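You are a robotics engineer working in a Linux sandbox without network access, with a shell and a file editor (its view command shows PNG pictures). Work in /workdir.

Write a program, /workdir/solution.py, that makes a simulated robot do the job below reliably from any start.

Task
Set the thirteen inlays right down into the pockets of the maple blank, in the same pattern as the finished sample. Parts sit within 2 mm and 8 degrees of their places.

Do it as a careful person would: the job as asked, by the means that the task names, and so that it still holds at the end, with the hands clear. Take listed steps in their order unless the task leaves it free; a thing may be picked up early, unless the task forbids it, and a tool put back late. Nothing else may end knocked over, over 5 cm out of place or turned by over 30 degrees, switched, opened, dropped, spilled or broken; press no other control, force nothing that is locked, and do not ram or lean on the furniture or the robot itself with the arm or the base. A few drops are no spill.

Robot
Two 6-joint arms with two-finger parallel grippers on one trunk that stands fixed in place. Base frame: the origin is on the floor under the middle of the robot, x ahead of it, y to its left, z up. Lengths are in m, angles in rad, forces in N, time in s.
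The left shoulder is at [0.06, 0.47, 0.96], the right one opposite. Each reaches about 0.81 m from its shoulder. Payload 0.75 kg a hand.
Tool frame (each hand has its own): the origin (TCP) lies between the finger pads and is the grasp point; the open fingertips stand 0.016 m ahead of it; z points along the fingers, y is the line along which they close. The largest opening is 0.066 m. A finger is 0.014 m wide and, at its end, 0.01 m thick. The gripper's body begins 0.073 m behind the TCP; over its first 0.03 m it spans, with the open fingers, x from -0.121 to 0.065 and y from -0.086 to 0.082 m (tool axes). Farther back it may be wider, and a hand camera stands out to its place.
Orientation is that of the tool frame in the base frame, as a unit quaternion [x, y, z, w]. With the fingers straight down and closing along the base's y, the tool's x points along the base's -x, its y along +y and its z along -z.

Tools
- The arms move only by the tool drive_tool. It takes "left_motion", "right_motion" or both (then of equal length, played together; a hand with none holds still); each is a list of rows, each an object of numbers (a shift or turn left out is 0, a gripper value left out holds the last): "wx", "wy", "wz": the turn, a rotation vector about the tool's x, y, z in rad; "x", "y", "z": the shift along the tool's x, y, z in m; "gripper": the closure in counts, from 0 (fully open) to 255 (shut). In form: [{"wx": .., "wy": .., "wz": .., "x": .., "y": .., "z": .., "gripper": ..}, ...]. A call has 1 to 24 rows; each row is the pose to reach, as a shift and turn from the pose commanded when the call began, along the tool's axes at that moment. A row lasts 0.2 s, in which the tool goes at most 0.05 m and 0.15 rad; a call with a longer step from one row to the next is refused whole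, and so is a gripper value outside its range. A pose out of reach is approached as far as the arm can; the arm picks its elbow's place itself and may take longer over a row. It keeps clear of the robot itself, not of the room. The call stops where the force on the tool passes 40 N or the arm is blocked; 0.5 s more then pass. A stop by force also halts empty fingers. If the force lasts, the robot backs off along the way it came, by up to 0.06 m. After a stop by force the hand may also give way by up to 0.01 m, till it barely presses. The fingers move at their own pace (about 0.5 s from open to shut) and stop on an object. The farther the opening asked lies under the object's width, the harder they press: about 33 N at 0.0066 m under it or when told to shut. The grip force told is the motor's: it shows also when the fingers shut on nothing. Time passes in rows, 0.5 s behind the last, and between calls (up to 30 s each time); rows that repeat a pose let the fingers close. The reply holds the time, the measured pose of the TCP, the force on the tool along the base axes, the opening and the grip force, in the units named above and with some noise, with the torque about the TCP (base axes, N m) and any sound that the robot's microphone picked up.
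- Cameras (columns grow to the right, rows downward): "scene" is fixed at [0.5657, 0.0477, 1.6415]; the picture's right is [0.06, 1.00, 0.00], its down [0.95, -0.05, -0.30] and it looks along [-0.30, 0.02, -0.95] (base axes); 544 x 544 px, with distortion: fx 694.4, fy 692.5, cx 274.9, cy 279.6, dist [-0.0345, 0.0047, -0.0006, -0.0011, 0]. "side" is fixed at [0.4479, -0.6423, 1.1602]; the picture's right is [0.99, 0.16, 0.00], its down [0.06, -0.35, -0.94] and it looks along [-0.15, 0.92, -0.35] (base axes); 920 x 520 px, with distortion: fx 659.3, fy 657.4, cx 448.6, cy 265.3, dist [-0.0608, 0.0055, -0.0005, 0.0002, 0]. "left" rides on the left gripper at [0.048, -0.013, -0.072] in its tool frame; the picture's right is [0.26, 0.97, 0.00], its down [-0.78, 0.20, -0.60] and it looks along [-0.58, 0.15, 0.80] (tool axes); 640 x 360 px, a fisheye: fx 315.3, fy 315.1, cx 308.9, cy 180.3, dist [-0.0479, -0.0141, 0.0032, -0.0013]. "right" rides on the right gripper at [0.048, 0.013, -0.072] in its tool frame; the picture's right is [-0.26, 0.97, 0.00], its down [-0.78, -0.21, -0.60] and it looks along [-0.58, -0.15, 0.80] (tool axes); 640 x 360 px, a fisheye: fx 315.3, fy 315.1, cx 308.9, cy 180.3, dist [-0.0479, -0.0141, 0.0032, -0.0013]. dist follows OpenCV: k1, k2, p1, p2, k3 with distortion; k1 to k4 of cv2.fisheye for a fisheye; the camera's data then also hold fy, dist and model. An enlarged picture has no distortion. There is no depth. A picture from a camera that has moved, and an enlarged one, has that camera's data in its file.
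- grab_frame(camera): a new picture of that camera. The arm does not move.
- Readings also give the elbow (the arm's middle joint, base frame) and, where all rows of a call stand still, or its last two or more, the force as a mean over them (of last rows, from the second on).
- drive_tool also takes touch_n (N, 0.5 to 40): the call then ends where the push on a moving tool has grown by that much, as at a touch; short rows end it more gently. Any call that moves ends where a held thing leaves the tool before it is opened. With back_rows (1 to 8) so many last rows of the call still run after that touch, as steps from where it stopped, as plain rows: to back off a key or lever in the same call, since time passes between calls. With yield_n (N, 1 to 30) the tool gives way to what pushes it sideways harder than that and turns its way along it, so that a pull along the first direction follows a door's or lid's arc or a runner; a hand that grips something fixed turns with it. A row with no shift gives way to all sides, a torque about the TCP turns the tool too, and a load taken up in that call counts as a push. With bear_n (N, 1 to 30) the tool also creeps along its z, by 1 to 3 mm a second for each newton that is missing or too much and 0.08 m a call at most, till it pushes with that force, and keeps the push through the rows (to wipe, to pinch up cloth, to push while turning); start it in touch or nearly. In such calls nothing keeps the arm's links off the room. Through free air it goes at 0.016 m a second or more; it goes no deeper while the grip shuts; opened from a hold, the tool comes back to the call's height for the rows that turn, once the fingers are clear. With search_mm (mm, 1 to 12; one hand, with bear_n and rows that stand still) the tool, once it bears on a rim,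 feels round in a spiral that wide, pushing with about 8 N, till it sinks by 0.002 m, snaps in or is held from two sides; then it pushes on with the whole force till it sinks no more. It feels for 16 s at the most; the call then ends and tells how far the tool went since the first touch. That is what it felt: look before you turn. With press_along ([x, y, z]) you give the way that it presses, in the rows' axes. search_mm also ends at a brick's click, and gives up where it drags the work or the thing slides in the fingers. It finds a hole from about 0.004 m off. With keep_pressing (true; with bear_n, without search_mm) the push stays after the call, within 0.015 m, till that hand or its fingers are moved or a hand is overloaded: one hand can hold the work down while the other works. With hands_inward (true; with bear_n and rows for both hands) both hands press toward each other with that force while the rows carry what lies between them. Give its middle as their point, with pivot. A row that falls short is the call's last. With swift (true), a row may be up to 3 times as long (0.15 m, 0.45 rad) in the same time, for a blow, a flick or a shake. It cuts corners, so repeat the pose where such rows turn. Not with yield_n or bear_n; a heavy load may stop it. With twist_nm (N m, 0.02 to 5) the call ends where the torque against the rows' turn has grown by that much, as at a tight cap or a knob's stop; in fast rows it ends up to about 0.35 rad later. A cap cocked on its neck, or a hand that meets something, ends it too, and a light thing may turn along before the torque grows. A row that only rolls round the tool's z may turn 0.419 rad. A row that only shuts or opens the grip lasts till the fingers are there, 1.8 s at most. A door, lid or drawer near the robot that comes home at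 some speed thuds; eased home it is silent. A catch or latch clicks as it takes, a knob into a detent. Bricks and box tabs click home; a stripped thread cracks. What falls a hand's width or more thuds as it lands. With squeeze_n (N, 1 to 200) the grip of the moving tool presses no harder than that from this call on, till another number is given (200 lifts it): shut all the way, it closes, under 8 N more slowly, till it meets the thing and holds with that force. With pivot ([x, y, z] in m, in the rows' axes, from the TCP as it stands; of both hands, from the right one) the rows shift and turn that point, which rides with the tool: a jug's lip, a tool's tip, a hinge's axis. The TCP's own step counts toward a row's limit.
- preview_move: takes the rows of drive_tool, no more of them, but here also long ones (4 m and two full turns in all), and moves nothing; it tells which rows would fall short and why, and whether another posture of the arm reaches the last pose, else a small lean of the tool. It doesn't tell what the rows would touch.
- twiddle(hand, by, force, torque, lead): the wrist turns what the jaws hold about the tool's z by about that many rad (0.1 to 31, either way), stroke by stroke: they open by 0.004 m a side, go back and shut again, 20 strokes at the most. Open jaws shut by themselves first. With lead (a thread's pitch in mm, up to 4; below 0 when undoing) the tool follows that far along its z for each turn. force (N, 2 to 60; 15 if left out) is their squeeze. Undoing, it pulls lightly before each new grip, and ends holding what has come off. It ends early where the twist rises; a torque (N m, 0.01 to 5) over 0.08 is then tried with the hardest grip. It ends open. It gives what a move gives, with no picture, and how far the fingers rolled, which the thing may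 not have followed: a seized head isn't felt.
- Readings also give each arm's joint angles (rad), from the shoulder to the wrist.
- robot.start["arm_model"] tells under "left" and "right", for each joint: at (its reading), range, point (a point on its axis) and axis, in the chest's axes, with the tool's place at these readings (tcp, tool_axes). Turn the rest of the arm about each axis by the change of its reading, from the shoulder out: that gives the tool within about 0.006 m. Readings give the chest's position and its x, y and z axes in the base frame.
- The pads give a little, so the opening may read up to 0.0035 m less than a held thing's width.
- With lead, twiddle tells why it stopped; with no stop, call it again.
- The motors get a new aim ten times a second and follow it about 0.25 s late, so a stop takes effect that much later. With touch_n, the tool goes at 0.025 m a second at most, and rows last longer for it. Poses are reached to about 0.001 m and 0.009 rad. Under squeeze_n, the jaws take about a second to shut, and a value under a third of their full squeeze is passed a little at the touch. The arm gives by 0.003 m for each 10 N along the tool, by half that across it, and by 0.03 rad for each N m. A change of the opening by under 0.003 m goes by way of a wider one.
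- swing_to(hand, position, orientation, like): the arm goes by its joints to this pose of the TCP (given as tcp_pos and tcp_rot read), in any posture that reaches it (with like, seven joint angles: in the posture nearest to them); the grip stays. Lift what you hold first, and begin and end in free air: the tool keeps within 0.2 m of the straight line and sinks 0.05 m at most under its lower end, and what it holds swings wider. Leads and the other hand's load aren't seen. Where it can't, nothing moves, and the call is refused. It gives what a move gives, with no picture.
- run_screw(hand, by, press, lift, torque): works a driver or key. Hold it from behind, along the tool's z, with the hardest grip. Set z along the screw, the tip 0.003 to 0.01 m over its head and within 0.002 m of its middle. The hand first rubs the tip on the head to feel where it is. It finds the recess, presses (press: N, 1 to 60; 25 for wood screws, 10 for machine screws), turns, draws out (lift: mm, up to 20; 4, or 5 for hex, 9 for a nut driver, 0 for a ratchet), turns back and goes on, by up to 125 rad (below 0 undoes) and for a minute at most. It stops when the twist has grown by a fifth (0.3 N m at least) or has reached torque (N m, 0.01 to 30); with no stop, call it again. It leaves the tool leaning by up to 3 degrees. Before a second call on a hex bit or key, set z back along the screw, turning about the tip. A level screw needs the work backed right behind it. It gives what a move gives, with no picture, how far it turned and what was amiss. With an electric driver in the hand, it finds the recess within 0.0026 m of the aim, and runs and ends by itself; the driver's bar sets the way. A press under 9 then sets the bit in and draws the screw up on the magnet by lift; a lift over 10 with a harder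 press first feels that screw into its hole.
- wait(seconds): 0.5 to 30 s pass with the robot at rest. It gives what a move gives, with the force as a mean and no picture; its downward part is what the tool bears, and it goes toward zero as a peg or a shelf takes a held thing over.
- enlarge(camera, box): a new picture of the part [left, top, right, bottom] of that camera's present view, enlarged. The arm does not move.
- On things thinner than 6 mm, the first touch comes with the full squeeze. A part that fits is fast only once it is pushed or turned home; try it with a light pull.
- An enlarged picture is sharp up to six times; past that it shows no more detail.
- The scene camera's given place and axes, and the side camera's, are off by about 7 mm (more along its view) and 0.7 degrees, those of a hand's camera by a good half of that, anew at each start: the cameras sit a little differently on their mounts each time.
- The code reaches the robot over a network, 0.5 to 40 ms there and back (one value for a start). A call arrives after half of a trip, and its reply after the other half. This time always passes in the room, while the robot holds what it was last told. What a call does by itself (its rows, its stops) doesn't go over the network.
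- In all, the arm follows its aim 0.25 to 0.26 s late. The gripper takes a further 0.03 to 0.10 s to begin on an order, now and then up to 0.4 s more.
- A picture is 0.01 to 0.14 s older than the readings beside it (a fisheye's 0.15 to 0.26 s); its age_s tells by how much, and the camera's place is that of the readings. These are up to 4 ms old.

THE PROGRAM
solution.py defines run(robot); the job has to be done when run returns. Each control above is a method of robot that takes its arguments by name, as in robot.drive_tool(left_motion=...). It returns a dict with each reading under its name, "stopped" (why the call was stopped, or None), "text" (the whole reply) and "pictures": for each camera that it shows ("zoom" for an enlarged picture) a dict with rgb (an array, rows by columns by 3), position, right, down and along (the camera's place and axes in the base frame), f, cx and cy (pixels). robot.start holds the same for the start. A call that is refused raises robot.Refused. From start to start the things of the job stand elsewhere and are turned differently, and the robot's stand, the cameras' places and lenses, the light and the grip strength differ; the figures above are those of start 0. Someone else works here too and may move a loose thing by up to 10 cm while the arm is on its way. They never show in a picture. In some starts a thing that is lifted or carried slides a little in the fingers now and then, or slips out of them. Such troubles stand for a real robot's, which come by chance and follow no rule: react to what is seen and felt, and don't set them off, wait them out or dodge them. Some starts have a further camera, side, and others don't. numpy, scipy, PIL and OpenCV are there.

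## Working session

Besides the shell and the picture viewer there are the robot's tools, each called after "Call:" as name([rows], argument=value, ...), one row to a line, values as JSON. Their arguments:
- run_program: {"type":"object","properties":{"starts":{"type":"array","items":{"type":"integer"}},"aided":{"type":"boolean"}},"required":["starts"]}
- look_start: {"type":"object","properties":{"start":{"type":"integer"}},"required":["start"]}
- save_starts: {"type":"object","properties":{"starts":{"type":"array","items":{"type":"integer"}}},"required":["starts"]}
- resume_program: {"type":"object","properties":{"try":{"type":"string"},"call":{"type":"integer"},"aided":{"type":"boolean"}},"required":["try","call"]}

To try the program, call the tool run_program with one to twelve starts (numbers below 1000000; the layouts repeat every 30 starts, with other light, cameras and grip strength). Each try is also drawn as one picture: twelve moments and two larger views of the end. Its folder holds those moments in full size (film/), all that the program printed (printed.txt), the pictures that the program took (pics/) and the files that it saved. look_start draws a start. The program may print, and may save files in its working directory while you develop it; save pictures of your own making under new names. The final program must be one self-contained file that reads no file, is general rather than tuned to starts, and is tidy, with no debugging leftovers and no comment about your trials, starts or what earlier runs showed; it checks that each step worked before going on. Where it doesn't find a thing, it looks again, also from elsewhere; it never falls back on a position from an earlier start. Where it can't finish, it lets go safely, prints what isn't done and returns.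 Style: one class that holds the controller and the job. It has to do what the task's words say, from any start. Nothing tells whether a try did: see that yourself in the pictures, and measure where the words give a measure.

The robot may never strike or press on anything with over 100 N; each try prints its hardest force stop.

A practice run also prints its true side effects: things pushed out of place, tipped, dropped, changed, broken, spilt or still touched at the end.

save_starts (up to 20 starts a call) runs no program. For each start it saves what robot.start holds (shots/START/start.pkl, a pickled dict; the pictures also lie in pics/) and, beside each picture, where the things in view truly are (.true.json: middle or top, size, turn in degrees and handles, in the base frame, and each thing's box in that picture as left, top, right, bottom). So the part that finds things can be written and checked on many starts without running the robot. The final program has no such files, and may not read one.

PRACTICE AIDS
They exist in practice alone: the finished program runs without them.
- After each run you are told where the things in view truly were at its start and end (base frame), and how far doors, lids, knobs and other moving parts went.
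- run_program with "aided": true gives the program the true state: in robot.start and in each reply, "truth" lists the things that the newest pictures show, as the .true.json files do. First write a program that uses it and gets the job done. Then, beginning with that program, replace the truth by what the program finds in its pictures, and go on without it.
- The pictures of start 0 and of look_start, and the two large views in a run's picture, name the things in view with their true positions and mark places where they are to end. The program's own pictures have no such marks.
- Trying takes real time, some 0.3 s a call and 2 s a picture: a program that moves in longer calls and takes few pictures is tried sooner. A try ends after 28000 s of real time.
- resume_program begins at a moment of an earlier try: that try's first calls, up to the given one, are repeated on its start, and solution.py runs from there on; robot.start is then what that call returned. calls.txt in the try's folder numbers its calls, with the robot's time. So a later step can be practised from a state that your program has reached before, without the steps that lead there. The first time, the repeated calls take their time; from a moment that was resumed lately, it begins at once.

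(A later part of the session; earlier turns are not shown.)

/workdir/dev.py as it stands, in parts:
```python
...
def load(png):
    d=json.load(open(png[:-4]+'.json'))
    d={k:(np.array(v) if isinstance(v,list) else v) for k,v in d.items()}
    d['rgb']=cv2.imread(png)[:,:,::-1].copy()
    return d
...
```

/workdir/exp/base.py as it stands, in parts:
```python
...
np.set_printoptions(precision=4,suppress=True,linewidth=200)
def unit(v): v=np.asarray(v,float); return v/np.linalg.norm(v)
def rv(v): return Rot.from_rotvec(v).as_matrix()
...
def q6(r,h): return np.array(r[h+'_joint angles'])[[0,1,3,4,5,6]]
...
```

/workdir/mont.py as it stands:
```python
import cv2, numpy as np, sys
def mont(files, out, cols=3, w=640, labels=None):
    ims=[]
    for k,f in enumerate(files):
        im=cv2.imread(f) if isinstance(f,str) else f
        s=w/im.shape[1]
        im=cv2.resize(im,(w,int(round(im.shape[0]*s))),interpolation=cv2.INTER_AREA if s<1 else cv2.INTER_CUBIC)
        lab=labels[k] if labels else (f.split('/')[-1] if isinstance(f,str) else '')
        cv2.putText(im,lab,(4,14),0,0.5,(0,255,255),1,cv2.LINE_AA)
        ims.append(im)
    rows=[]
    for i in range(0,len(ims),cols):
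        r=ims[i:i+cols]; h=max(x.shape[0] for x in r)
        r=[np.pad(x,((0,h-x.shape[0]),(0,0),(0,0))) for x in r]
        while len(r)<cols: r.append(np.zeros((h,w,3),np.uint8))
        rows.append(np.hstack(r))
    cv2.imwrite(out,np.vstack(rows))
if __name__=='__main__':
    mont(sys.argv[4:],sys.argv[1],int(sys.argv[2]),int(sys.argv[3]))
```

View /workdir/pics/a.png

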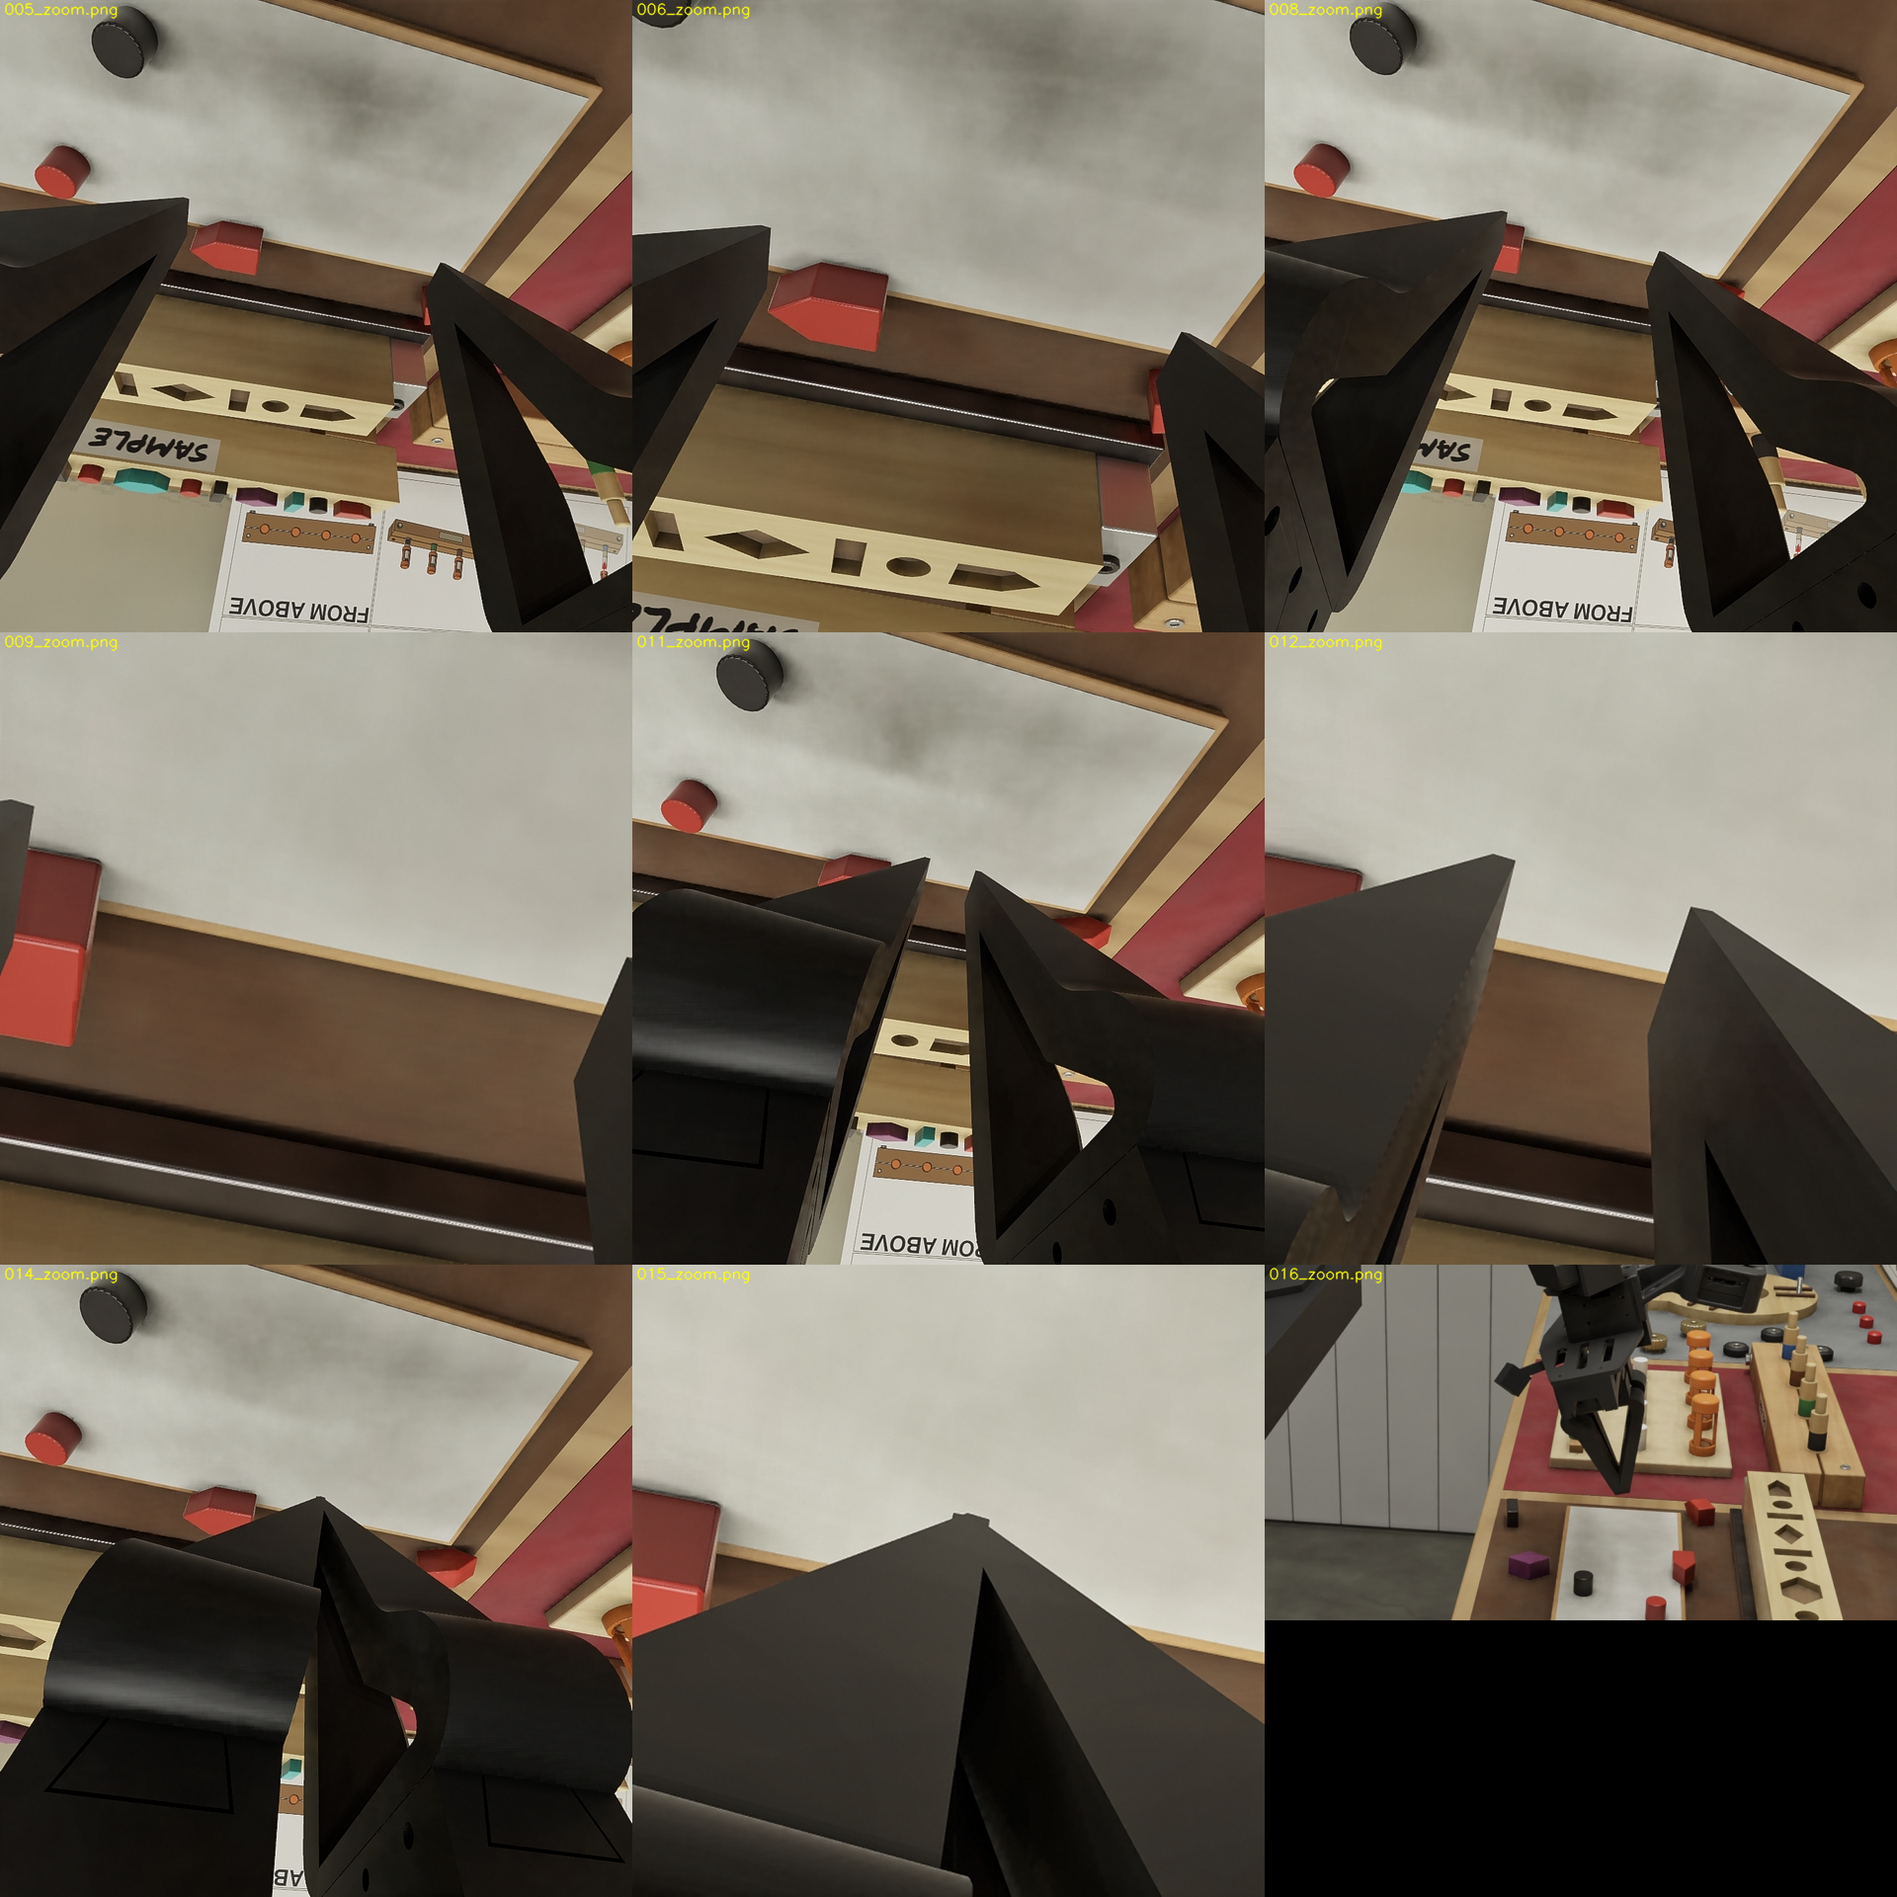

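```bash
cd /workdir; P=runs/006_start30/pics; python3 mont.py pics/a.png 4 480 $(ls $P/0*_zoom.png | tail -11) $(ls runs/006_start60/pics/0*_zoom.png | tail -11 | head -1); python3 -c "
exec(open('exp/base.py').read())
for s in (0,30,60):
  L=pickle.load(open(f'runs/006_start{s}/log.pkl','rb'))
  Z=[(t,p) for t,p in L if t[0]=='zoom']
  print([(round(p['f']),round(p['cx']),round(p['cy'])) for t,p in Z[:4]])
import json
for s in range(0,30,5): print(json.load(open(f'shots/{s}/pics/000_left.json'))['f'],json.load(open(f'shots/{s}/pics/000_left.json'))['cx'],json.load(open(f'shots/{s}/pics/000_left.json'))['cy'])
for s in range(0,30,4):
  d=pickle.load(open(f'shots/{s}/start.pkl','rb'))
  for h in ('left','right'):
    p=d['pictures'][h]; R=Rot.from_quat(d[h+'_tcp_rot']).as_matrix()
    print(h,(R.T@(p['position']-d[h+'_tcp_pos'])).round(4),(R.T@p['right']).round(3),(R.T@p['along']).round(3))
"
```

```text
[(403, 317, 321), (660, 346, 426), (403, 317, 321), (1578, 314, 590)]
[(403, 317, 321), (660, 346, 426), (403, 317, 321), (1578, 314, 590)]
[(403, 317, 321), (660, 346, 426), (403, 317, 321), (1578, 314, 590)]
315.3 308.9 180.3
315.3 308.9 180.3
315.3 308.9 180.3
315.3 308.9 180.3
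315.3 308.9 180.3
315.3 308.9 180.3
left [ 0.0475 -0.0136 -0.071 ] [ 0.257  0.967 -0.001] [-0.576  0.154  0.802]
right [ 0.0487  0.0138 -0.0717] [-0.257  0.966  0.002] [-0.576 -0.155  0.802]
left [ 0.048  -0.0129 -0.0725] [0.255 0.967 0.001] [-0.576  0.151  0.803]
right [ 0.0475  0.0124 -0.0731] [-0.257  0.966  0.001] [-0.578 -0.155  0.801]
left [ 0.0475 -0.0124 -0.0733] [ 0.255  0.967 -0.002] [-0.577  0.154  0.802]
right [ 0.0481  0.0134 -0.0723] [-0.258  0.966  0.002] [-0.576 -0.156  0.802]
left [ 0.0475 -0.0122 -0.0715] [ 0.257  0.966 -0.001] [-0.577  0.155  0.802]
right [ 0.0487  0.0127 -0.072 ] [-0.256  0.967  0.   ] [-0.578 -0.153  0.801]
left [ 0.0503 -0.012  -0.072 ] [ 0.255  0.967 -0.   ] [-0.578  0.153  0.802]
right [ 0.0488  0.0128 -0.0716] [-0.255  0.967 -0.001] [-0.576 -0.151  0.803]
left [ 0.0498 -0.0129 -0.0733] [0.256 0.967 0.   ] [-0.577  0.152  0.803]
right [ 0.0481  0.013  -0.0725] [-0.255  0.967 -0.001] [-0.577 -0.151  0.803]
left [ 0.0494 -0.0122 -0.0721] [0.253 0.967 0.   ] [-0.578  0.151  0.802]
right [ 0.0483  0.0125 -0.0721] [-0.255  0.967  0.001] [-0.577 -0.153  0.802]
left [ 0.0501 -0.0145 -0.0731] [0.256 0.967 0.001] [-0.576  0.152  0.803]
right [ 0.0498  0.0131 -0.0713] [-0.256  0.967 -0.   ] [-0.576 -0.153  0.803]
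```

View /workdir/pics/a.png

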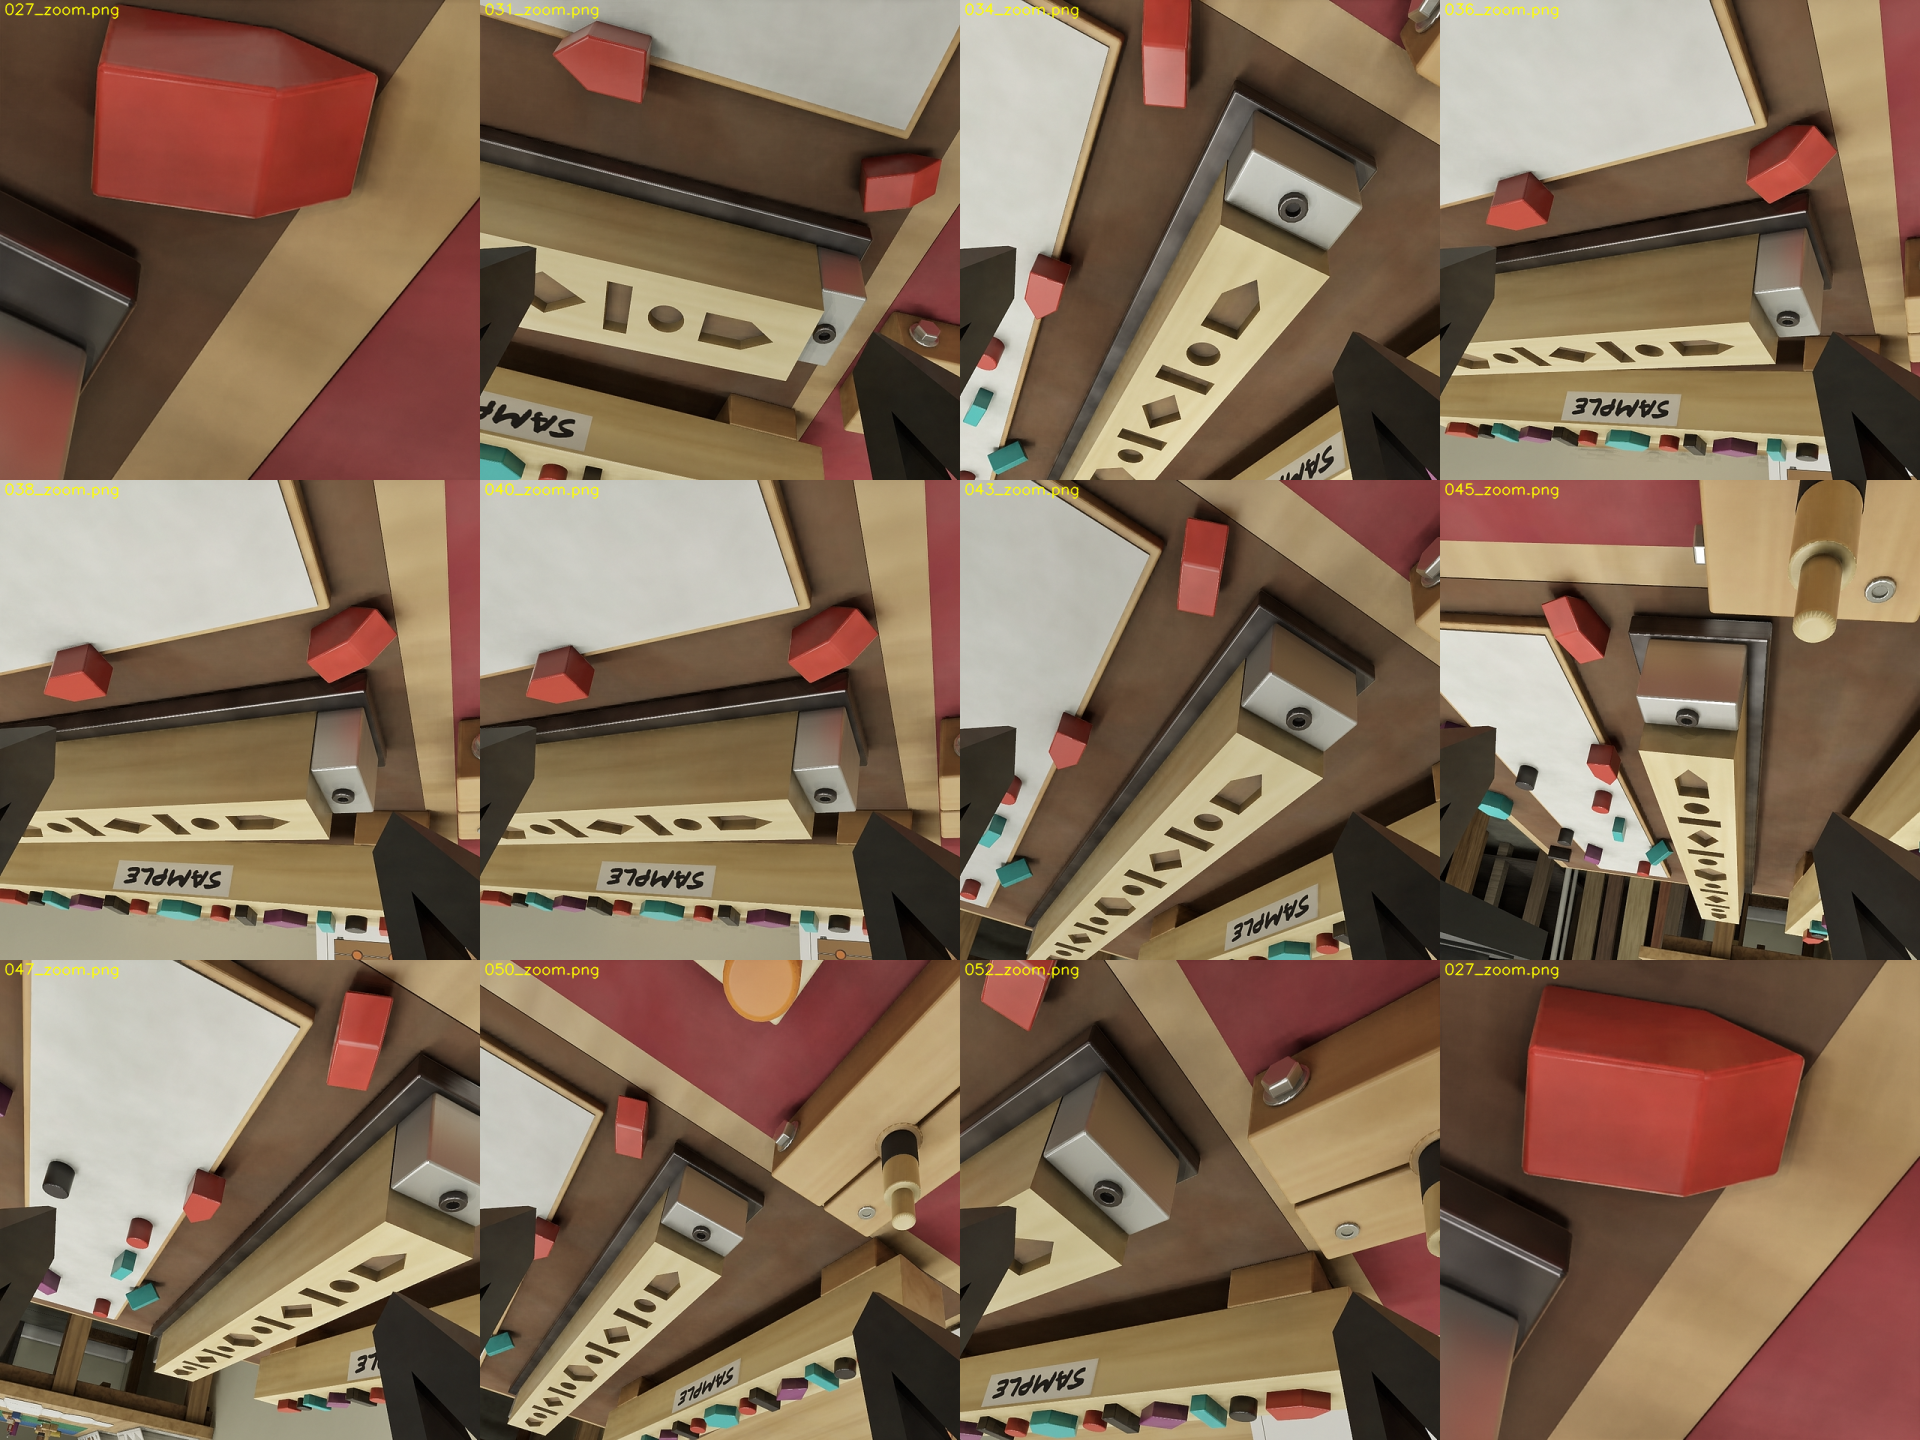

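```bash
cd /workdir; mkdir -p src; cat > src/a_geom.py <<'EOF'
"""Sets thirteen inlays into the pockets of the maple blank, in the pattern of the sample.

Lengths are in metres and angles in radians; a pose is a 4 x 4 matrix. The hand frame is the tool
frame moved forward to the fingertips. The blank's frame lies in the middle of its top face, with y
along the row of pockets. An inlay's frame lies in its middle, with the axes it has when it is set.
"""
import itertools
from types import SimpleNamespace as Record

import cv2
import numpy as np
from scipy import ndimage
from scipy.spatial.transform import Rotation

cv2.setNumThreads(1)

MM = 0.001
DEG = np.pi / 180
UP = np.array([0.0, 0.0, 1.0])


# ---------------------------------------------------------------- poses

def unit(v):
    v = np.asarray(v, float)
    return v / np.maximum(np.linalg.norm(v, axis=-1, keepdims=True), 1e-12)


def pose(rotation=np.eye(3), place=(0, 0, 0)):
    out = np.eye(4)
    out[:3, :3], out[:3, 3] = rotation, place
    return out


def shift(*place):
    return pose(place=np.hstack(place))


def turn(vector):
    return pose(cv2.Rodrigues(np.asarray(vector, float))[0])


def about(axis, angle):
    return turn(np.eye(3)['xyz'.index(axis)] * angle)


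def inverse(a):
    return pose(a[:3, :3].T, -a[:3, :3].T @ a[:3, 3])


def carry(a, points):
    return np.asarray(points) @ a[:3, :3].T + a[:3, 3]


def twist(a):
    """The shift and the rotation vector of a pose, as six numbers."""
    return np.r_[a[:3, 3], Rotation.from_matrix(a[:3, :3]).as_rotvec()]


def untwist(six):
    return shift(six[:3]) @ turn(six[3:])


def gap(a, b):
    """Shift and turn, along the base axes, that take pose a to pose b."""
    return np.r_[b[:3, 3] - a[:3, 3], Rotation.from_matrix(b[:3, :3] @ a[:3, :3].T).as_rotvec()]


def moved(a, six):
    """Pose a, shifted and turned about its own origin along the base axes."""
    return pose(turn(six[3:])[:3, :3] @ a[:3, :3], a[:3, 3] + six[:3])


def spread(shift_sd, turn_sd):
    """The information matrix of a pose that is known this well."""
    return np.diag(1 / np.r_[np.ones(3) * shift_sd, np.ones(3) * turn_sd] ** 2)


# ---------------------------------------------------------------- solids

def ring(radius, count=36):
    angles = np.arange(count) * 2 * np.pi / count
    return radius * np.c_[np.cos(angles), np.sin(angles)]


def side_normals(outline):
    along = unit(np.roll(outline, -1, 0) - outline)
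    return np.c_[along[:, 1], -along[:, 0]]


def grown(outline, by):
    """A convex, counter-clockwise outline with each side moved outward."""
    after = side_normals(outline)
    before = np.roll(after, 1, 0)
    return outline + by * (before + after) / (1 + (before * after).sum(1))[:, None]


def beads(a, b, step):
    count = max(1, int(np.linalg.norm(b - a) / step))
    return a + (b - a) * ((np.arange(count) + 0.5) / count)[:, None]


def frustum(low, high, radius=0.0, step=0.7 * MM):
    """A convex solid between two matching polygons, its edges rounded, with points along its edges."""
    count, corners = len(low), np.vstack([low, high])
    after = np.roll(np.arange(count), -1)
    anchors = np.vstack([low, low[:1], high[:1]])
    normals = unit(np.vstack([np.cross(low[after] - low, high - low),
                              np.cross(low[1] - low[0], low[2] - low[1]),
                              np.cross(high[1] - high[0], high[2] - high[1])]))
    normals *= np.sign(((anchors - corners.mean(0)) * normals).sum(1))[:, None]
    rows = []
    for i, k in enumerate(after):
        for a, b, faces in ((low[i], low[k], (i, count)), (high[i], high[k], (i, count + 1)),
                            (low[k], high[k], (i, k))):
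            rows += [np.r_[point, unit(b - a), normals[faces[0]], normals[faces[1]]] for point in beads(a, b, step)]
    points, tangents, first, second = np.split(np.array(rows), 4, axis=1)
    return Record(corners=corners, normals=normals, levels=(anchors * normals).sum(1) + radius, radius=radius,
                  points=points, tangents=tangents, first=first, second=second)


def prism(outline, bottom, top, radius=0.0, step=0.7 * MM):
    core = grown(outline, -radius)
    ones = np.ones(len(core))
    return frustum(np.c_[core, ones * (bottom + radius)], np.c_[core, ones * (top - radius)], radius, step)


def rectangle(half_x, half_y):
    return np.array([[half_x, -half_y], [half_x, half_y], [-half_x, half_y], [-half_x, -half_y]])


def clearance(solid, at, points):
    """How far each point lies outside the solid (below zero: inside)."""
    return (carry(inverse(at), points) @ solid.normals.T - solid.levels).max(-1)


def hidden(points, eye, bodies, margin=0.0):
    """Which points one of the bodies, pairs of a solid and its pose, hides from the eye."""
    out = np.zeros(len(points), bool)
    for solid, at in bodies:
        back = inverse(at)
        start = carry(back, eye) @ solid.normals.T - solid.levels - margin
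        rate = carry(back, points) @ solid.normals.T - solid.levels - margin - start
        crossing = -start / np.where(np.abs(rate) < 1e-12, 1e-12, rate)
        enters = np.where(rate < 0, crossing, 0).max(1)
        leaves = np.where(rate >= 0, crossing, 1).min(1)
        out |= np.maximum(enters, 0) < np.minimum(leaves, 1)
    return out


def visible_edges(solid, eye, creases=True):
    """The edges that an eye, given in the solid's frame, sees: its outline and, less sharply, its creases."""
    view = unit(eye - solid.points)
    first, second = (solid.first * view).sum(1), (solid.second * view).sum(1)
    rim = first * second < 0
    sharp = (solid.first * solid.second).sum(1) < 0.9
    keep = rim | (creases & sharp & (first > 0.1) & (second > 0.1))
    middle = unit(solid.first + solid.second)
    across = unit(np.cross(solid.tangents, view))
    across *= np.sign((across * middle).sum(1))[:, None]
    outward = np.where(rim[:, None], across, middle)
    return Record(points=(solid.points + outward * solid.radius)[keep], tangents=solid.tangents[keep],
                  outward=across[keep], brighter=np.zeros(keep.sum()), rim=rim[keep],
                  blur=np.where(rim, 0.05 * MM, 0.3 * MM)[keep])


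def some(edges, keep):
    return Record(**{name: value[keep] for name, value in vars(edges).items()})


def placed(edges, at):
    turned = {name: getattr(edges, name) @ at[:3, :3].T for name in ('tangents', 'outward')}
    return Record(**{**vars(edges), **turned, 'points': carry(at, edges.points)})


def joined(parts):
    return Record(**{name: np.concatenate([getattr(part, name) for part in parts]) for name in vars(parts[0])})


def flat_edges(outline, brighter, blur, step=0.7 * MM):
    """The edges of an outline in the plane z = 0; brighter is 1 where the outside is the brighter side."""
    rows = [np.r_[point, 0, unit(b - a), 0, normal, 0]
            for a, b, normal in zip(outline, np.roll(outline, -1, 0), side_normals(outline))
            for point in beads(a, b, step)]
    points, tangents, outward = np.split(np.array(rows), 3, axis=1)
    ones = np.ones(len(points))
    return Record(points=points, tangents=tangents, outward=outward, brighter=ones * brighter, rim=ones > 0,
                  blur=ones * blur)


EOF
cat > src/b_things.py <<'EOF'
# ---------------------------------------------------------------- the things of the job

THICKNESS = 13 * MM
OUTLINES = {
    'dot': ring(6 * MM),
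    'bar': rectangle(11 * MM, 4 * MM),
    'diamond': np.array([[9, 0], [0, 14], [-9, 0], [0, -14]]) * MM,
    'lozenge': np.array([[11, -7], [11, 7], [0, 16], [-11, 7], [-11, -7], [0, -16]]) * MM,
    'arrow': np.array([[7, -13], [7, 3], [0, 13], [-7, 3], [-7, -13]]) * MM,
}
SOLIDS = {shape: prism(outline, -THICKNESS / 2, THICKNESS / 2, 0.5 * MM) for shape, outline in OUTLINES.items()}
HALF_ROW = [('dot', 29), ('bar', 46), ('diamond', 71), ('bar', 96), ('dot', 113), ('arrow', 139)]
POCKETS = ([(shape, shift(0, -y * MM, 0) @ about('z', np.pi)) for shape, y in HALF_ROW[::-1]]
           + [('lozenge', pose())] + [(shape, shift(0, y * MM, 0)) for shape, y in HALF_ROW])
POCKET_PLAY = 0.3 * MM
POCKET_DEPTH = 6 * MM
BLANK_TOP = rectangle(19 * MM, 165 * MM)
POCKET_EDGES = [placed(flat_edges(grown(OUTLINES[shape], POCKET_PLAY), 1, 0.03 * MM), at) for shape, at in POCKETS]
BLANK_EDGES = flat_edges(BLANK_TOP, 0, 0.1 * MM, 2 * MM)


EOF
cat > src/c_vision.py <<'EOF'
# ---------------------------------------------------------------- pictures

def as_picture(shot):
    """An undistorted shot with its colours in Lab and their gradients."""
    axes = np.c_[shot['right'], shot['down'], shot['along']]
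    lab = cv2.GaussianBlur(cv2.cvtColor(shot['rgb'].astype(np.float32) / 255, cv2.COLOR_RGB2Lab), (0, 0), 0.8)
    return Record(rgb=shot['rgb'], lab=lab, f=shot['f'], centre=np.array([shot['cx'], shot['cy']]) - 0.5,
                  at=pose(Rotation.from_matrix(axes).as_matrix(), shot['position']),
                  slope_x=cv2.Sobel(lab, -1, 1, 0, scale=0.125), slope_y=cv2.Sobel(lab, -1, 0, 1, scale=0.125))


def project(picture, seen):
    """Pixels of points that are given in the camera's frame."""
    return picture.f * seen[..., :2] / np.maximum(seen[..., 2:], 1e-4) + picture.centre


def pixels(picture, points):
    return project(picture, carry(inverse(picture.at), points))


def on_plane(picture, pixel, height):
    ray = np.concatenate([(pixel - picture.centre) / picture.f, np.ones_like(pixel[..., :1])], -1)
    ray = ray @ picture.at[:3, :3].T
    return picture.at[:3, 3] + ray * (height - picture.at[2, 3]) / ray[..., 2:]


def inside(picture, pixel, border=3):
    return ((pixel > border) & (pixel < np.array(picture.rgb.shape[1::-1]) - 1 - border)).all(-1)


def sample(image, pixel):
    grid = np.clip(pixel, -1e4, 1e4).astype(np.float32).reshape(len(pixel), -1, 2)
    values = cv2.remap(image, grid, None, cv2.INTER_LINEAR, borderMode=cv2.BORDER_REPLICATE)
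    return values.reshape(pixel.shape[:-1] + image.shape[2:])


def pixel_steps(picture, seen, directions):
    return picture.f * (directions[:, :2] - seen[:, :2] * directions[:, 2:] / seen[:, 2:]) / seen[:, 2:]


def edge_normals(picture, edges):
    """Unit normals in the picture, pointing outward, of edges given in the camera's frame."""
    along = unit(pixel_steps(picture, edges.points, edges.tangents))
    normals = np.c_[along[:, 1], -along[:, 0]]
    outward = (normals * pixel_steps(picture, edges.points, edges.outward)).sum(1)
    return normals * np.where(outward < 0, -1, 1)[:, None]


def edge_strength(picture, pixel, normals, brighter):
    """How clearly, from 0 to 1, and how steeply the colour changes along the normals at these pixels."""
    dx, dy = sample(picture.slope_x, pixel), sample(picture.slope_y, pixel)
    nx, ny = normals[:, None, :1], normals[:, None, 1:]
    across, along = dx * nx + dy * ny, dx * ny - dy * nx
    steep = np.linalg.norm(across, axis=-1) * (across[..., 0] * brighter[:, None] >= 0)
    net = np.maximum(steep - np.linalg.norm(along, axis=-1), 0) ** 2
    return net / (net + 1.0), steep


def fit_pose(picture, guess, edges_for, prior, reaches, centre=None):
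    """Fits a model's edges to a picture, starting from its guessed pose in the camera's frame.

    edges_for(pose) gives the visible edges in the model's frame. prior is the information on the pose round
    centre (or the guess), in the model's frame. Each of reaches is one round's search width. The result holds the
    pose, the information that the picture gave, and the share of the edge points that lie on an edge.
    """
    centre = guess if centre is None else centre
    fit = Record(at=guess, information=np.zeros((6, 6)), support=0.0, count=0)
    for reach in reaches:
        edges = edges_for(fit.at)
        edges = some(edges, inside(picture, project(picture, carry(fit.at, edges.points))))
        if len(edges.points) < 8:
            return Record(at=guess, information=np.zeros((6, 6)), support=0.0, count=0)
        seen = placed(edges, fit.at)
        start, normals = project(picture, seen.points), edge_normals(picture, seen)
        scale = picture.f / seen.points[:, 2]
        width = int(np.clip(reach * np.median(scale), 4, 70))
        offsets = np.arange(-width - 1, width + 2.0)
        clear, steep = edge_strength(picture, start[:, None] + offsets[:, None] * normals[:, None], normals,
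                                     edges.brighter)
        before, here, after = steep[:, :-2], steep[:, 1:-1], steep[:, 2:]
        peaks = clear[:, 1:-1] * ((here > before) & (here >= after))
        best = np.argsort(-peaks * here, axis=1)[:, :5]
        found = offsets[1:-1] + np.clip(0.5 * (after - before) / np.maximum(2 * here - before - after, 1e-6), -1, 1)
        found, peaks = np.take_along_axis(found, best, 1), np.take_along_axis(peaks, best, 1)
        noise = np.hypot(0.6, edges.blur * scale)
        for slack in width * np.array([0.5, 0.35, 0.25, 0.17, 0.12, 0.08, 0.05]):
            points = carry(fit.at, edges.points)
            misses = found - ((project(picture, points) - start) * normals).sum(1)[:, None]
            sd = np.hypot(noise, slack)
            shares = peaks * np.exp(-0.5 * (misses / (1.5 * sd[:, None])) ** 2)
            total = shares.sum(1)
            miss = (shares * misses).sum(1) / (total + 1e-12)
            weight = total / (total + 0.25) / sd ** 2 / 4
            pull = np.c_[normals, -(normals * points[:, :2]).sum(1) / points[:, 2]] * picture.f / points[:, 2:]
            pull = pull @ fit.at[:3, :3]
            rows = np.c_[pull, np.cross(edges.points, pull)]
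            fit.information = rows.T @ (rows * weight[:, None])
            away = twist(inverse(centre) @ fit.at)
            fit.at = fit.at @ untwist(np.linalg.solve(fit.information + prior, rows.T @ (weight * miss) - prior @ away))
        fit.edges, fit.hits = edges, (peaks * np.exp(-0.5 * (misses / (2 * noise[:, None])) ** 2)).max(1)
        fit.misses = miss / scale
        fit.support, fit.count = fit.hits[edges.rim].mean() if edges.rim.any() else 0.0, int(edges.rim.sum())
    return fit


def plan_view(picture, image, frame, half, step):
    """The image as it would look straight down on the plane z = 0 of frame; rows run along x, columns along y."""
    x, y = (np.arange(-h, h + step / 2, step) for h in half)
    seen = inverse(picture.at) @ frame
    lens = np.array([[picture.f, 0, picture.centre[0]], [0, picture.f, picture.centre[1]], [0, 0, 1]])
    warp = lens @ seen[:3, [0, 1, 3]] @ np.array([[0, step, x[0]], [step, 0, y[0]], [0, 0, 1]])
    return cv2.warpPerspective(image, warp, (len(y), len(x)), flags=cv2.INTER_LINEAR | cv2.WARP_INVERSE_MAP)


def blank_template(step):
    """Bright wood with dark pockets, as weights that sum to nothing."""
    fine = 0.25 * MM
    half = np.ceil(BLANK_TOP.max(0) / step) * step - 2 * step
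    size = np.round((2 * half + step) / step).astype(int)
    image = np.ones(size * int(round(step / fine)), np.float32)
    for shape, at in POCKETS:
        outline = OUTLINES[shape] @ at[:2, :2].T + at[:2, 3]
        cv2.fillPoly(image, [np.round((outline + half + step / 2) / fine)[:, ::-1].astype(np.int32)], 0)
    image = cv2.resize(image, size[::-1].tolist(), interpolation=cv2.INTER_AREA)
    return image - image.mean()


def contrast(picture, size, mask=None):
    """How much brighter each pixel is than its surroundings, clipped."""
    light = picture.lab[..., 0]
    out = np.clip((cv2.GaussianBlur(light, (0, 0), size / 8) - cv2.GaussianBlur(light, (0, 0), size)) / 12, -1, 1)
    return out if mask is None else out * ~mask


def match_blank(picture, image, frame, search, step=2 * MM, template=blank_template(2 * MM)):
    """The best match for the blank in the plane of frame, with frame's heading and within search of it."""
    half = (np.array(template.shape) - 1) / 2 * step + np.round(np.array(search) / step) * step
    scores = cv2.matchTemplate(plan_view(picture, image, frame, half, step), template, cv2.TM_CCORR)
    best = np.array(np.unravel_index(scores.argmax(), scores.shape))
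    return scores.max() / np.abs(template).sum(), frame @ shift((best - (np.array(scores.shape) - 1) / 2) * step, 0)


EOF
cat > dev.py <<'EOF'
import glob, json, pickle, time, sys
for f in sorted(glob.glob('/workdir/src/*.py')): exec(compile(open(f).read(),f,'exec'))
np.set_printoptions(precision=4,suppress=True,linewidth=200)
from mont import mont
def load(png):
    d=json.load(open(png[:-4]+'.json'))
    d={k:(np.array(v) if isinstance(v,list) else v) for k,v in d.items()}
    d['rgb']=cv2.imread(png)[:,:,::-1].copy()
    return d
def draw(pic,fits,scale=1,gain=1.0):
    im=np.clip(pic.rgb[:,:,::-1].astype(np.float32)*gain,0,255).astype(np.uint8)
    if scale!=1: im=cv2.resize(im,None,fx=scale,fy=scale,interpolation=cv2.INTER_CUBIC)
    for f in fits:
        if f is None or not hasattr(f,'edges'): continue
        for p,h in zip(project(pic,carry(f.at,f.edges.points)),f.hits):
            if np.abs(p).max()<5000: cv2.circle(im,tuple(np.round(((p+0.5)*scale-0.5)*16).astype(int)),14,(0,255,0) if h>0.4 else (255,0,255),-1,cv2.LINE_AA,4)
    return im
def show(six): return '[%s |%s]'%(' '.join('%6.2f'%x for x in six[:3]*1000),' '.join('%6.2f'%x for x in six[3:]/DEG))
EOF
cat > t1.py <<'EOF'
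from dev import *
exec(open('exp/base.py').read().replace('def unit','def unit_').replace('UP=','UPA=').replace('@UP','@UPA').replace('(UP','(UPA').replace(',UP[',',UPA['))
B0=shift(0.553,0.035,0.788)
ALL=joined(POCKET_EDGES+[BLANK_EDGES])
def locate(pic):
    im=contrast(pic,pic.f*0.008/0.13,pic.lab[...,0]<22)
    at0=pic.at; best=(-1,)
    for a in itertools.product(np.arange(-6,7,2)*DEG,repeat=3):
        pic.at=moved(at0,np.r_[0,0,0,a])
        s,fr=match_blank(pic,im,B0,(0.03,0.03))
        if s>best[0]: best=(s,inverse(pic.at)@fr)
    pic.at=at0
    fit=fit_pose(pic,best[1],lambda T:ALL,spread(0.03,0.1),[4*MM,3*MM,2*MM,1*MM,0.5*MM])
    return best[0],fit
ims=[];data=[]
for run in ['004_start0','006_start0','006_start30','006_start60']:
    L=pickle.load(open(f'runs/{run}/log.pkl','rb'))
    Z=[]
    for t,r in L:
        if t[0]!='zoom': last=r
        elif t[1]=='left': Z.append((last,r))
    for r,p in (Z if run[2]=='4' else Z[-10:]):
        pic=as_picture(p); s,fit=locate(pic)
        cam=B0@inverse(fit.at)
        print(run,'%.2f %.2f'%(s,fit.support),show(gap(pic.at,cam)),q6(r,'left'))
        data.append((run,q6(r,'left'),cam,pic.at,fit,p))
        ims.append(draw(pic,[fit]))
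pickle.dump(data,open('cal1.pkl','wb'))
mont(ims[:6]+ims[16:22],'pics/a.png',4,480)
EOF
time python3 t1.py
```

```text
004_start0 0.13 0.69 [ -3.48   5.16   4.25 |  0.35   0.62  -1.44] [ 0.675  0.922  0.922 -0.028  1.009  0.086]
004_start0 0.20 0.86 [ -3.11   4.17   1.93 |  1.32   0.63  -0.53] [ 0.784  0.885  1.051 -0.447  0.899  1.011]
004_start0 0.21 0.92 [ -2.20   4.12   0.71 |  1.40   0.09  -0.01] [ 0.86   0.831  1.316 -1.019  0.689  1.569]
004_start0 0.12 0.41 [ -3.01   1.26   3.89 |  2.60  -0.82   0.48] [ 0.857  0.831  1.304 -1.018  0.702 -1.569]
004_start0 0.12 0.55 [  5.01   1.57   4.36 |  1.84   2.56  -0.44] [ 0.787  0.887  1.051 -0.456  0.892 -2.122]
004_start0 0.21 0.52 [ -1.42   1.93   2.73 |  1.10   0.08  -1.27] [0.614 0.764 1.34  0.342 0.499 2.594]
006_start0 0.25 0.76 [ -6.46   1.75   4.18 |  0.79   0.63   0.03] [ 0.707  0.609  1.361 -0.236  0.969  0.827]
006_start0 0.36 0.94 [ -4.77   3.03   7.18 | -0.19   0.88  -0.59] [ 0.403  0.628  1.34   0.288  1.052 -1.119]
006_start0 0.27 0.80 [ -9.90   1.61   4.36 |  0.80   0.58  -0.38] [ 0.581  0.293  2.149  0.454  0.031 -0.468]
006_start0 0.32 0.80 [ -9.78   1.79   4.01 |  0.68   0.39   0.03] [ 0.583  0.293  2.15   0.443  0.028 -0.457]
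006_start0 0.32 0.80 [ -8.84   1.45   3.33 |  0.75   0.35  -0.12] [ 0.585  0.291  2.154  0.435  0.026 -0.447]
006_start0 0.52 0.95 [ -7.51   4.63   4.54 | -0.69   0.15  -0.30] [ 0.323  0.469  1.621  0.492  0.873 -1.262]
006_start0 0.45 0.15 [-14.52  -3.67  10.96 | -5.24 -17.82   1.33] [ 0.093  0.913  0.949  0.668  1.513 -1.923]
006_start0 0.39 0.94 [ -1.60   6.20   3.58 | -0.73  -0.23  -1.67] [ 0.276  0.394  1.936  1.     0.716 -1.787]
006_start0 0.39 0.95 [ -7.85   1.49   1.85 | -1.26   0.10  -1.07] [ 0.164  0.387  1.599  0.41   1.007 -1.236]
006_start0 0.09 0.40 [ -5.30   9.55   5.97 | -0.71   1.18  -2.16] [ 0.339  0.503  1.686  0.429  0.548 -0.796]
006_start30 0.25 0.84 [  2.13   3.91   0.85 |  1.34   0.66  -0.49] [ 0.703  0.606  1.37  -0.234  0.969  0.827]
006_start30 0.39 0.94 [  0.20  -1.84   3.64 |  0.27   0.18   0.77] [ 0.405  0.627  1.344  0.286  1.047 -1.119]
006_start30 0.34 0.89 [  7.87   5.67   2.98 |  1.49   1.08  -2.01] [ 0.576  0.291  2.149  0.532  0.038 -0.553]
006_start30 0.33 0.88 [  1.38   4.25   1.73 |  1.06   0.30  -0.15] [ 0.579  0.291  2.15   0.513  0.026 -0.525]
006_start30 0.32 0.88 [  1.14   3.20   2.62 |  0.99   0.11  -0.08] [ 0.579  0.29   2.152  0.492  0.03  -0.515]
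006_start30 0.52 0.95 [ -1.26   1.23   1.33 | -0.77  -0.65   0.65] [ 0.325  0.476  1.613  0.489  0.874 -1.257]
006_start30 0.45 0.12 [ 17.06  36.81  21.71 | -4.41  -6.78   2.99] [ 0.094  0.918  0.937  0.665  1.513 -1.913]
006_start30 0.44 0.94 [ 17.94   9.38   1.28 | -0.72  -0.68  -3.48] [ 0.279  0.389  1.937  1.002  0.712 -1.784]
006_start30 0.42 0.95 [ -1.90  -5.86  -6.95 | -2.37  -0.74  -1.87] [ 0.164  0.384  1.602  0.412  1.009 -1.236]
006_start30 0.11 0.21 [  4.76  11.41   0.49 | -7.42  10.97  -4.82] [ 0.339  0.499  1.698  0.431  0.539 -0.798]
006_start60 0.27 0.80 [ -1.06   1.91   1.31 |  1.22   0.48  -0.32] [ 0.705  0.6    1.372 -0.23   0.962  0.826]
006_start60 0.41 0.94 [  1.62  -1.02   2.66 | -0.62   0.01   0.00] [ 0.405  0.63   1.335  0.283  1.058 -1.114]
006_start60 0.35 0.89 [  0.13   2.08   2.85 |  0.93   0.23  -0.80] [ 0.578  0.293  2.152  0.55   0.028 -0.564]
006_start60 0.36 0.88 [ -1.92   2.96   1.62 |  0.73  -0.03  -0.01] [ 0.578  0.291  2.154  0.546  0.024 -0.56 ]
006_start60 0.36 0.89 [ -1.33   2.10   2.82 |  0.70  -0.11  -0.21] [ 0.579  0.291  2.155  0.541  0.028 -0.553]
006_start60 0.59 0.94 [  0.30   0.42   2.64 | -0.97  -0.48   0.32] [ 0.325  0.475  1.618  0.492  0.869 -1.26 ]
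006_start60 0.42 0.15 [ 30.44  48.95  37.63 | -3.06  -6.74   0.91] [ 0.094  0.925  0.929  0.67   1.522 -1.911]
006_start60 0.46 0.94 [  9.75   4.43   1.63 | -1.01  -0.39  -1.75] [ 0.281  0.387  1.946  1.011  0.705 -1.796]
006_start60 0.42 0.94 [ -0.90  -3.92  -1.06 | -1.89  -0.33  -1.11] [ 0.162  0.382  1.606  0.415  1.005 -1.246]
006_start60 0.12 0.22 [ 13.46  22.14 -19.52 |-11.77   7.75  -9.59] [ 0.339  0.503  1.693  0.424  0.546 -0.792]
real	1m10.819s
user	1m9.076s
sys	0m1.704s
```

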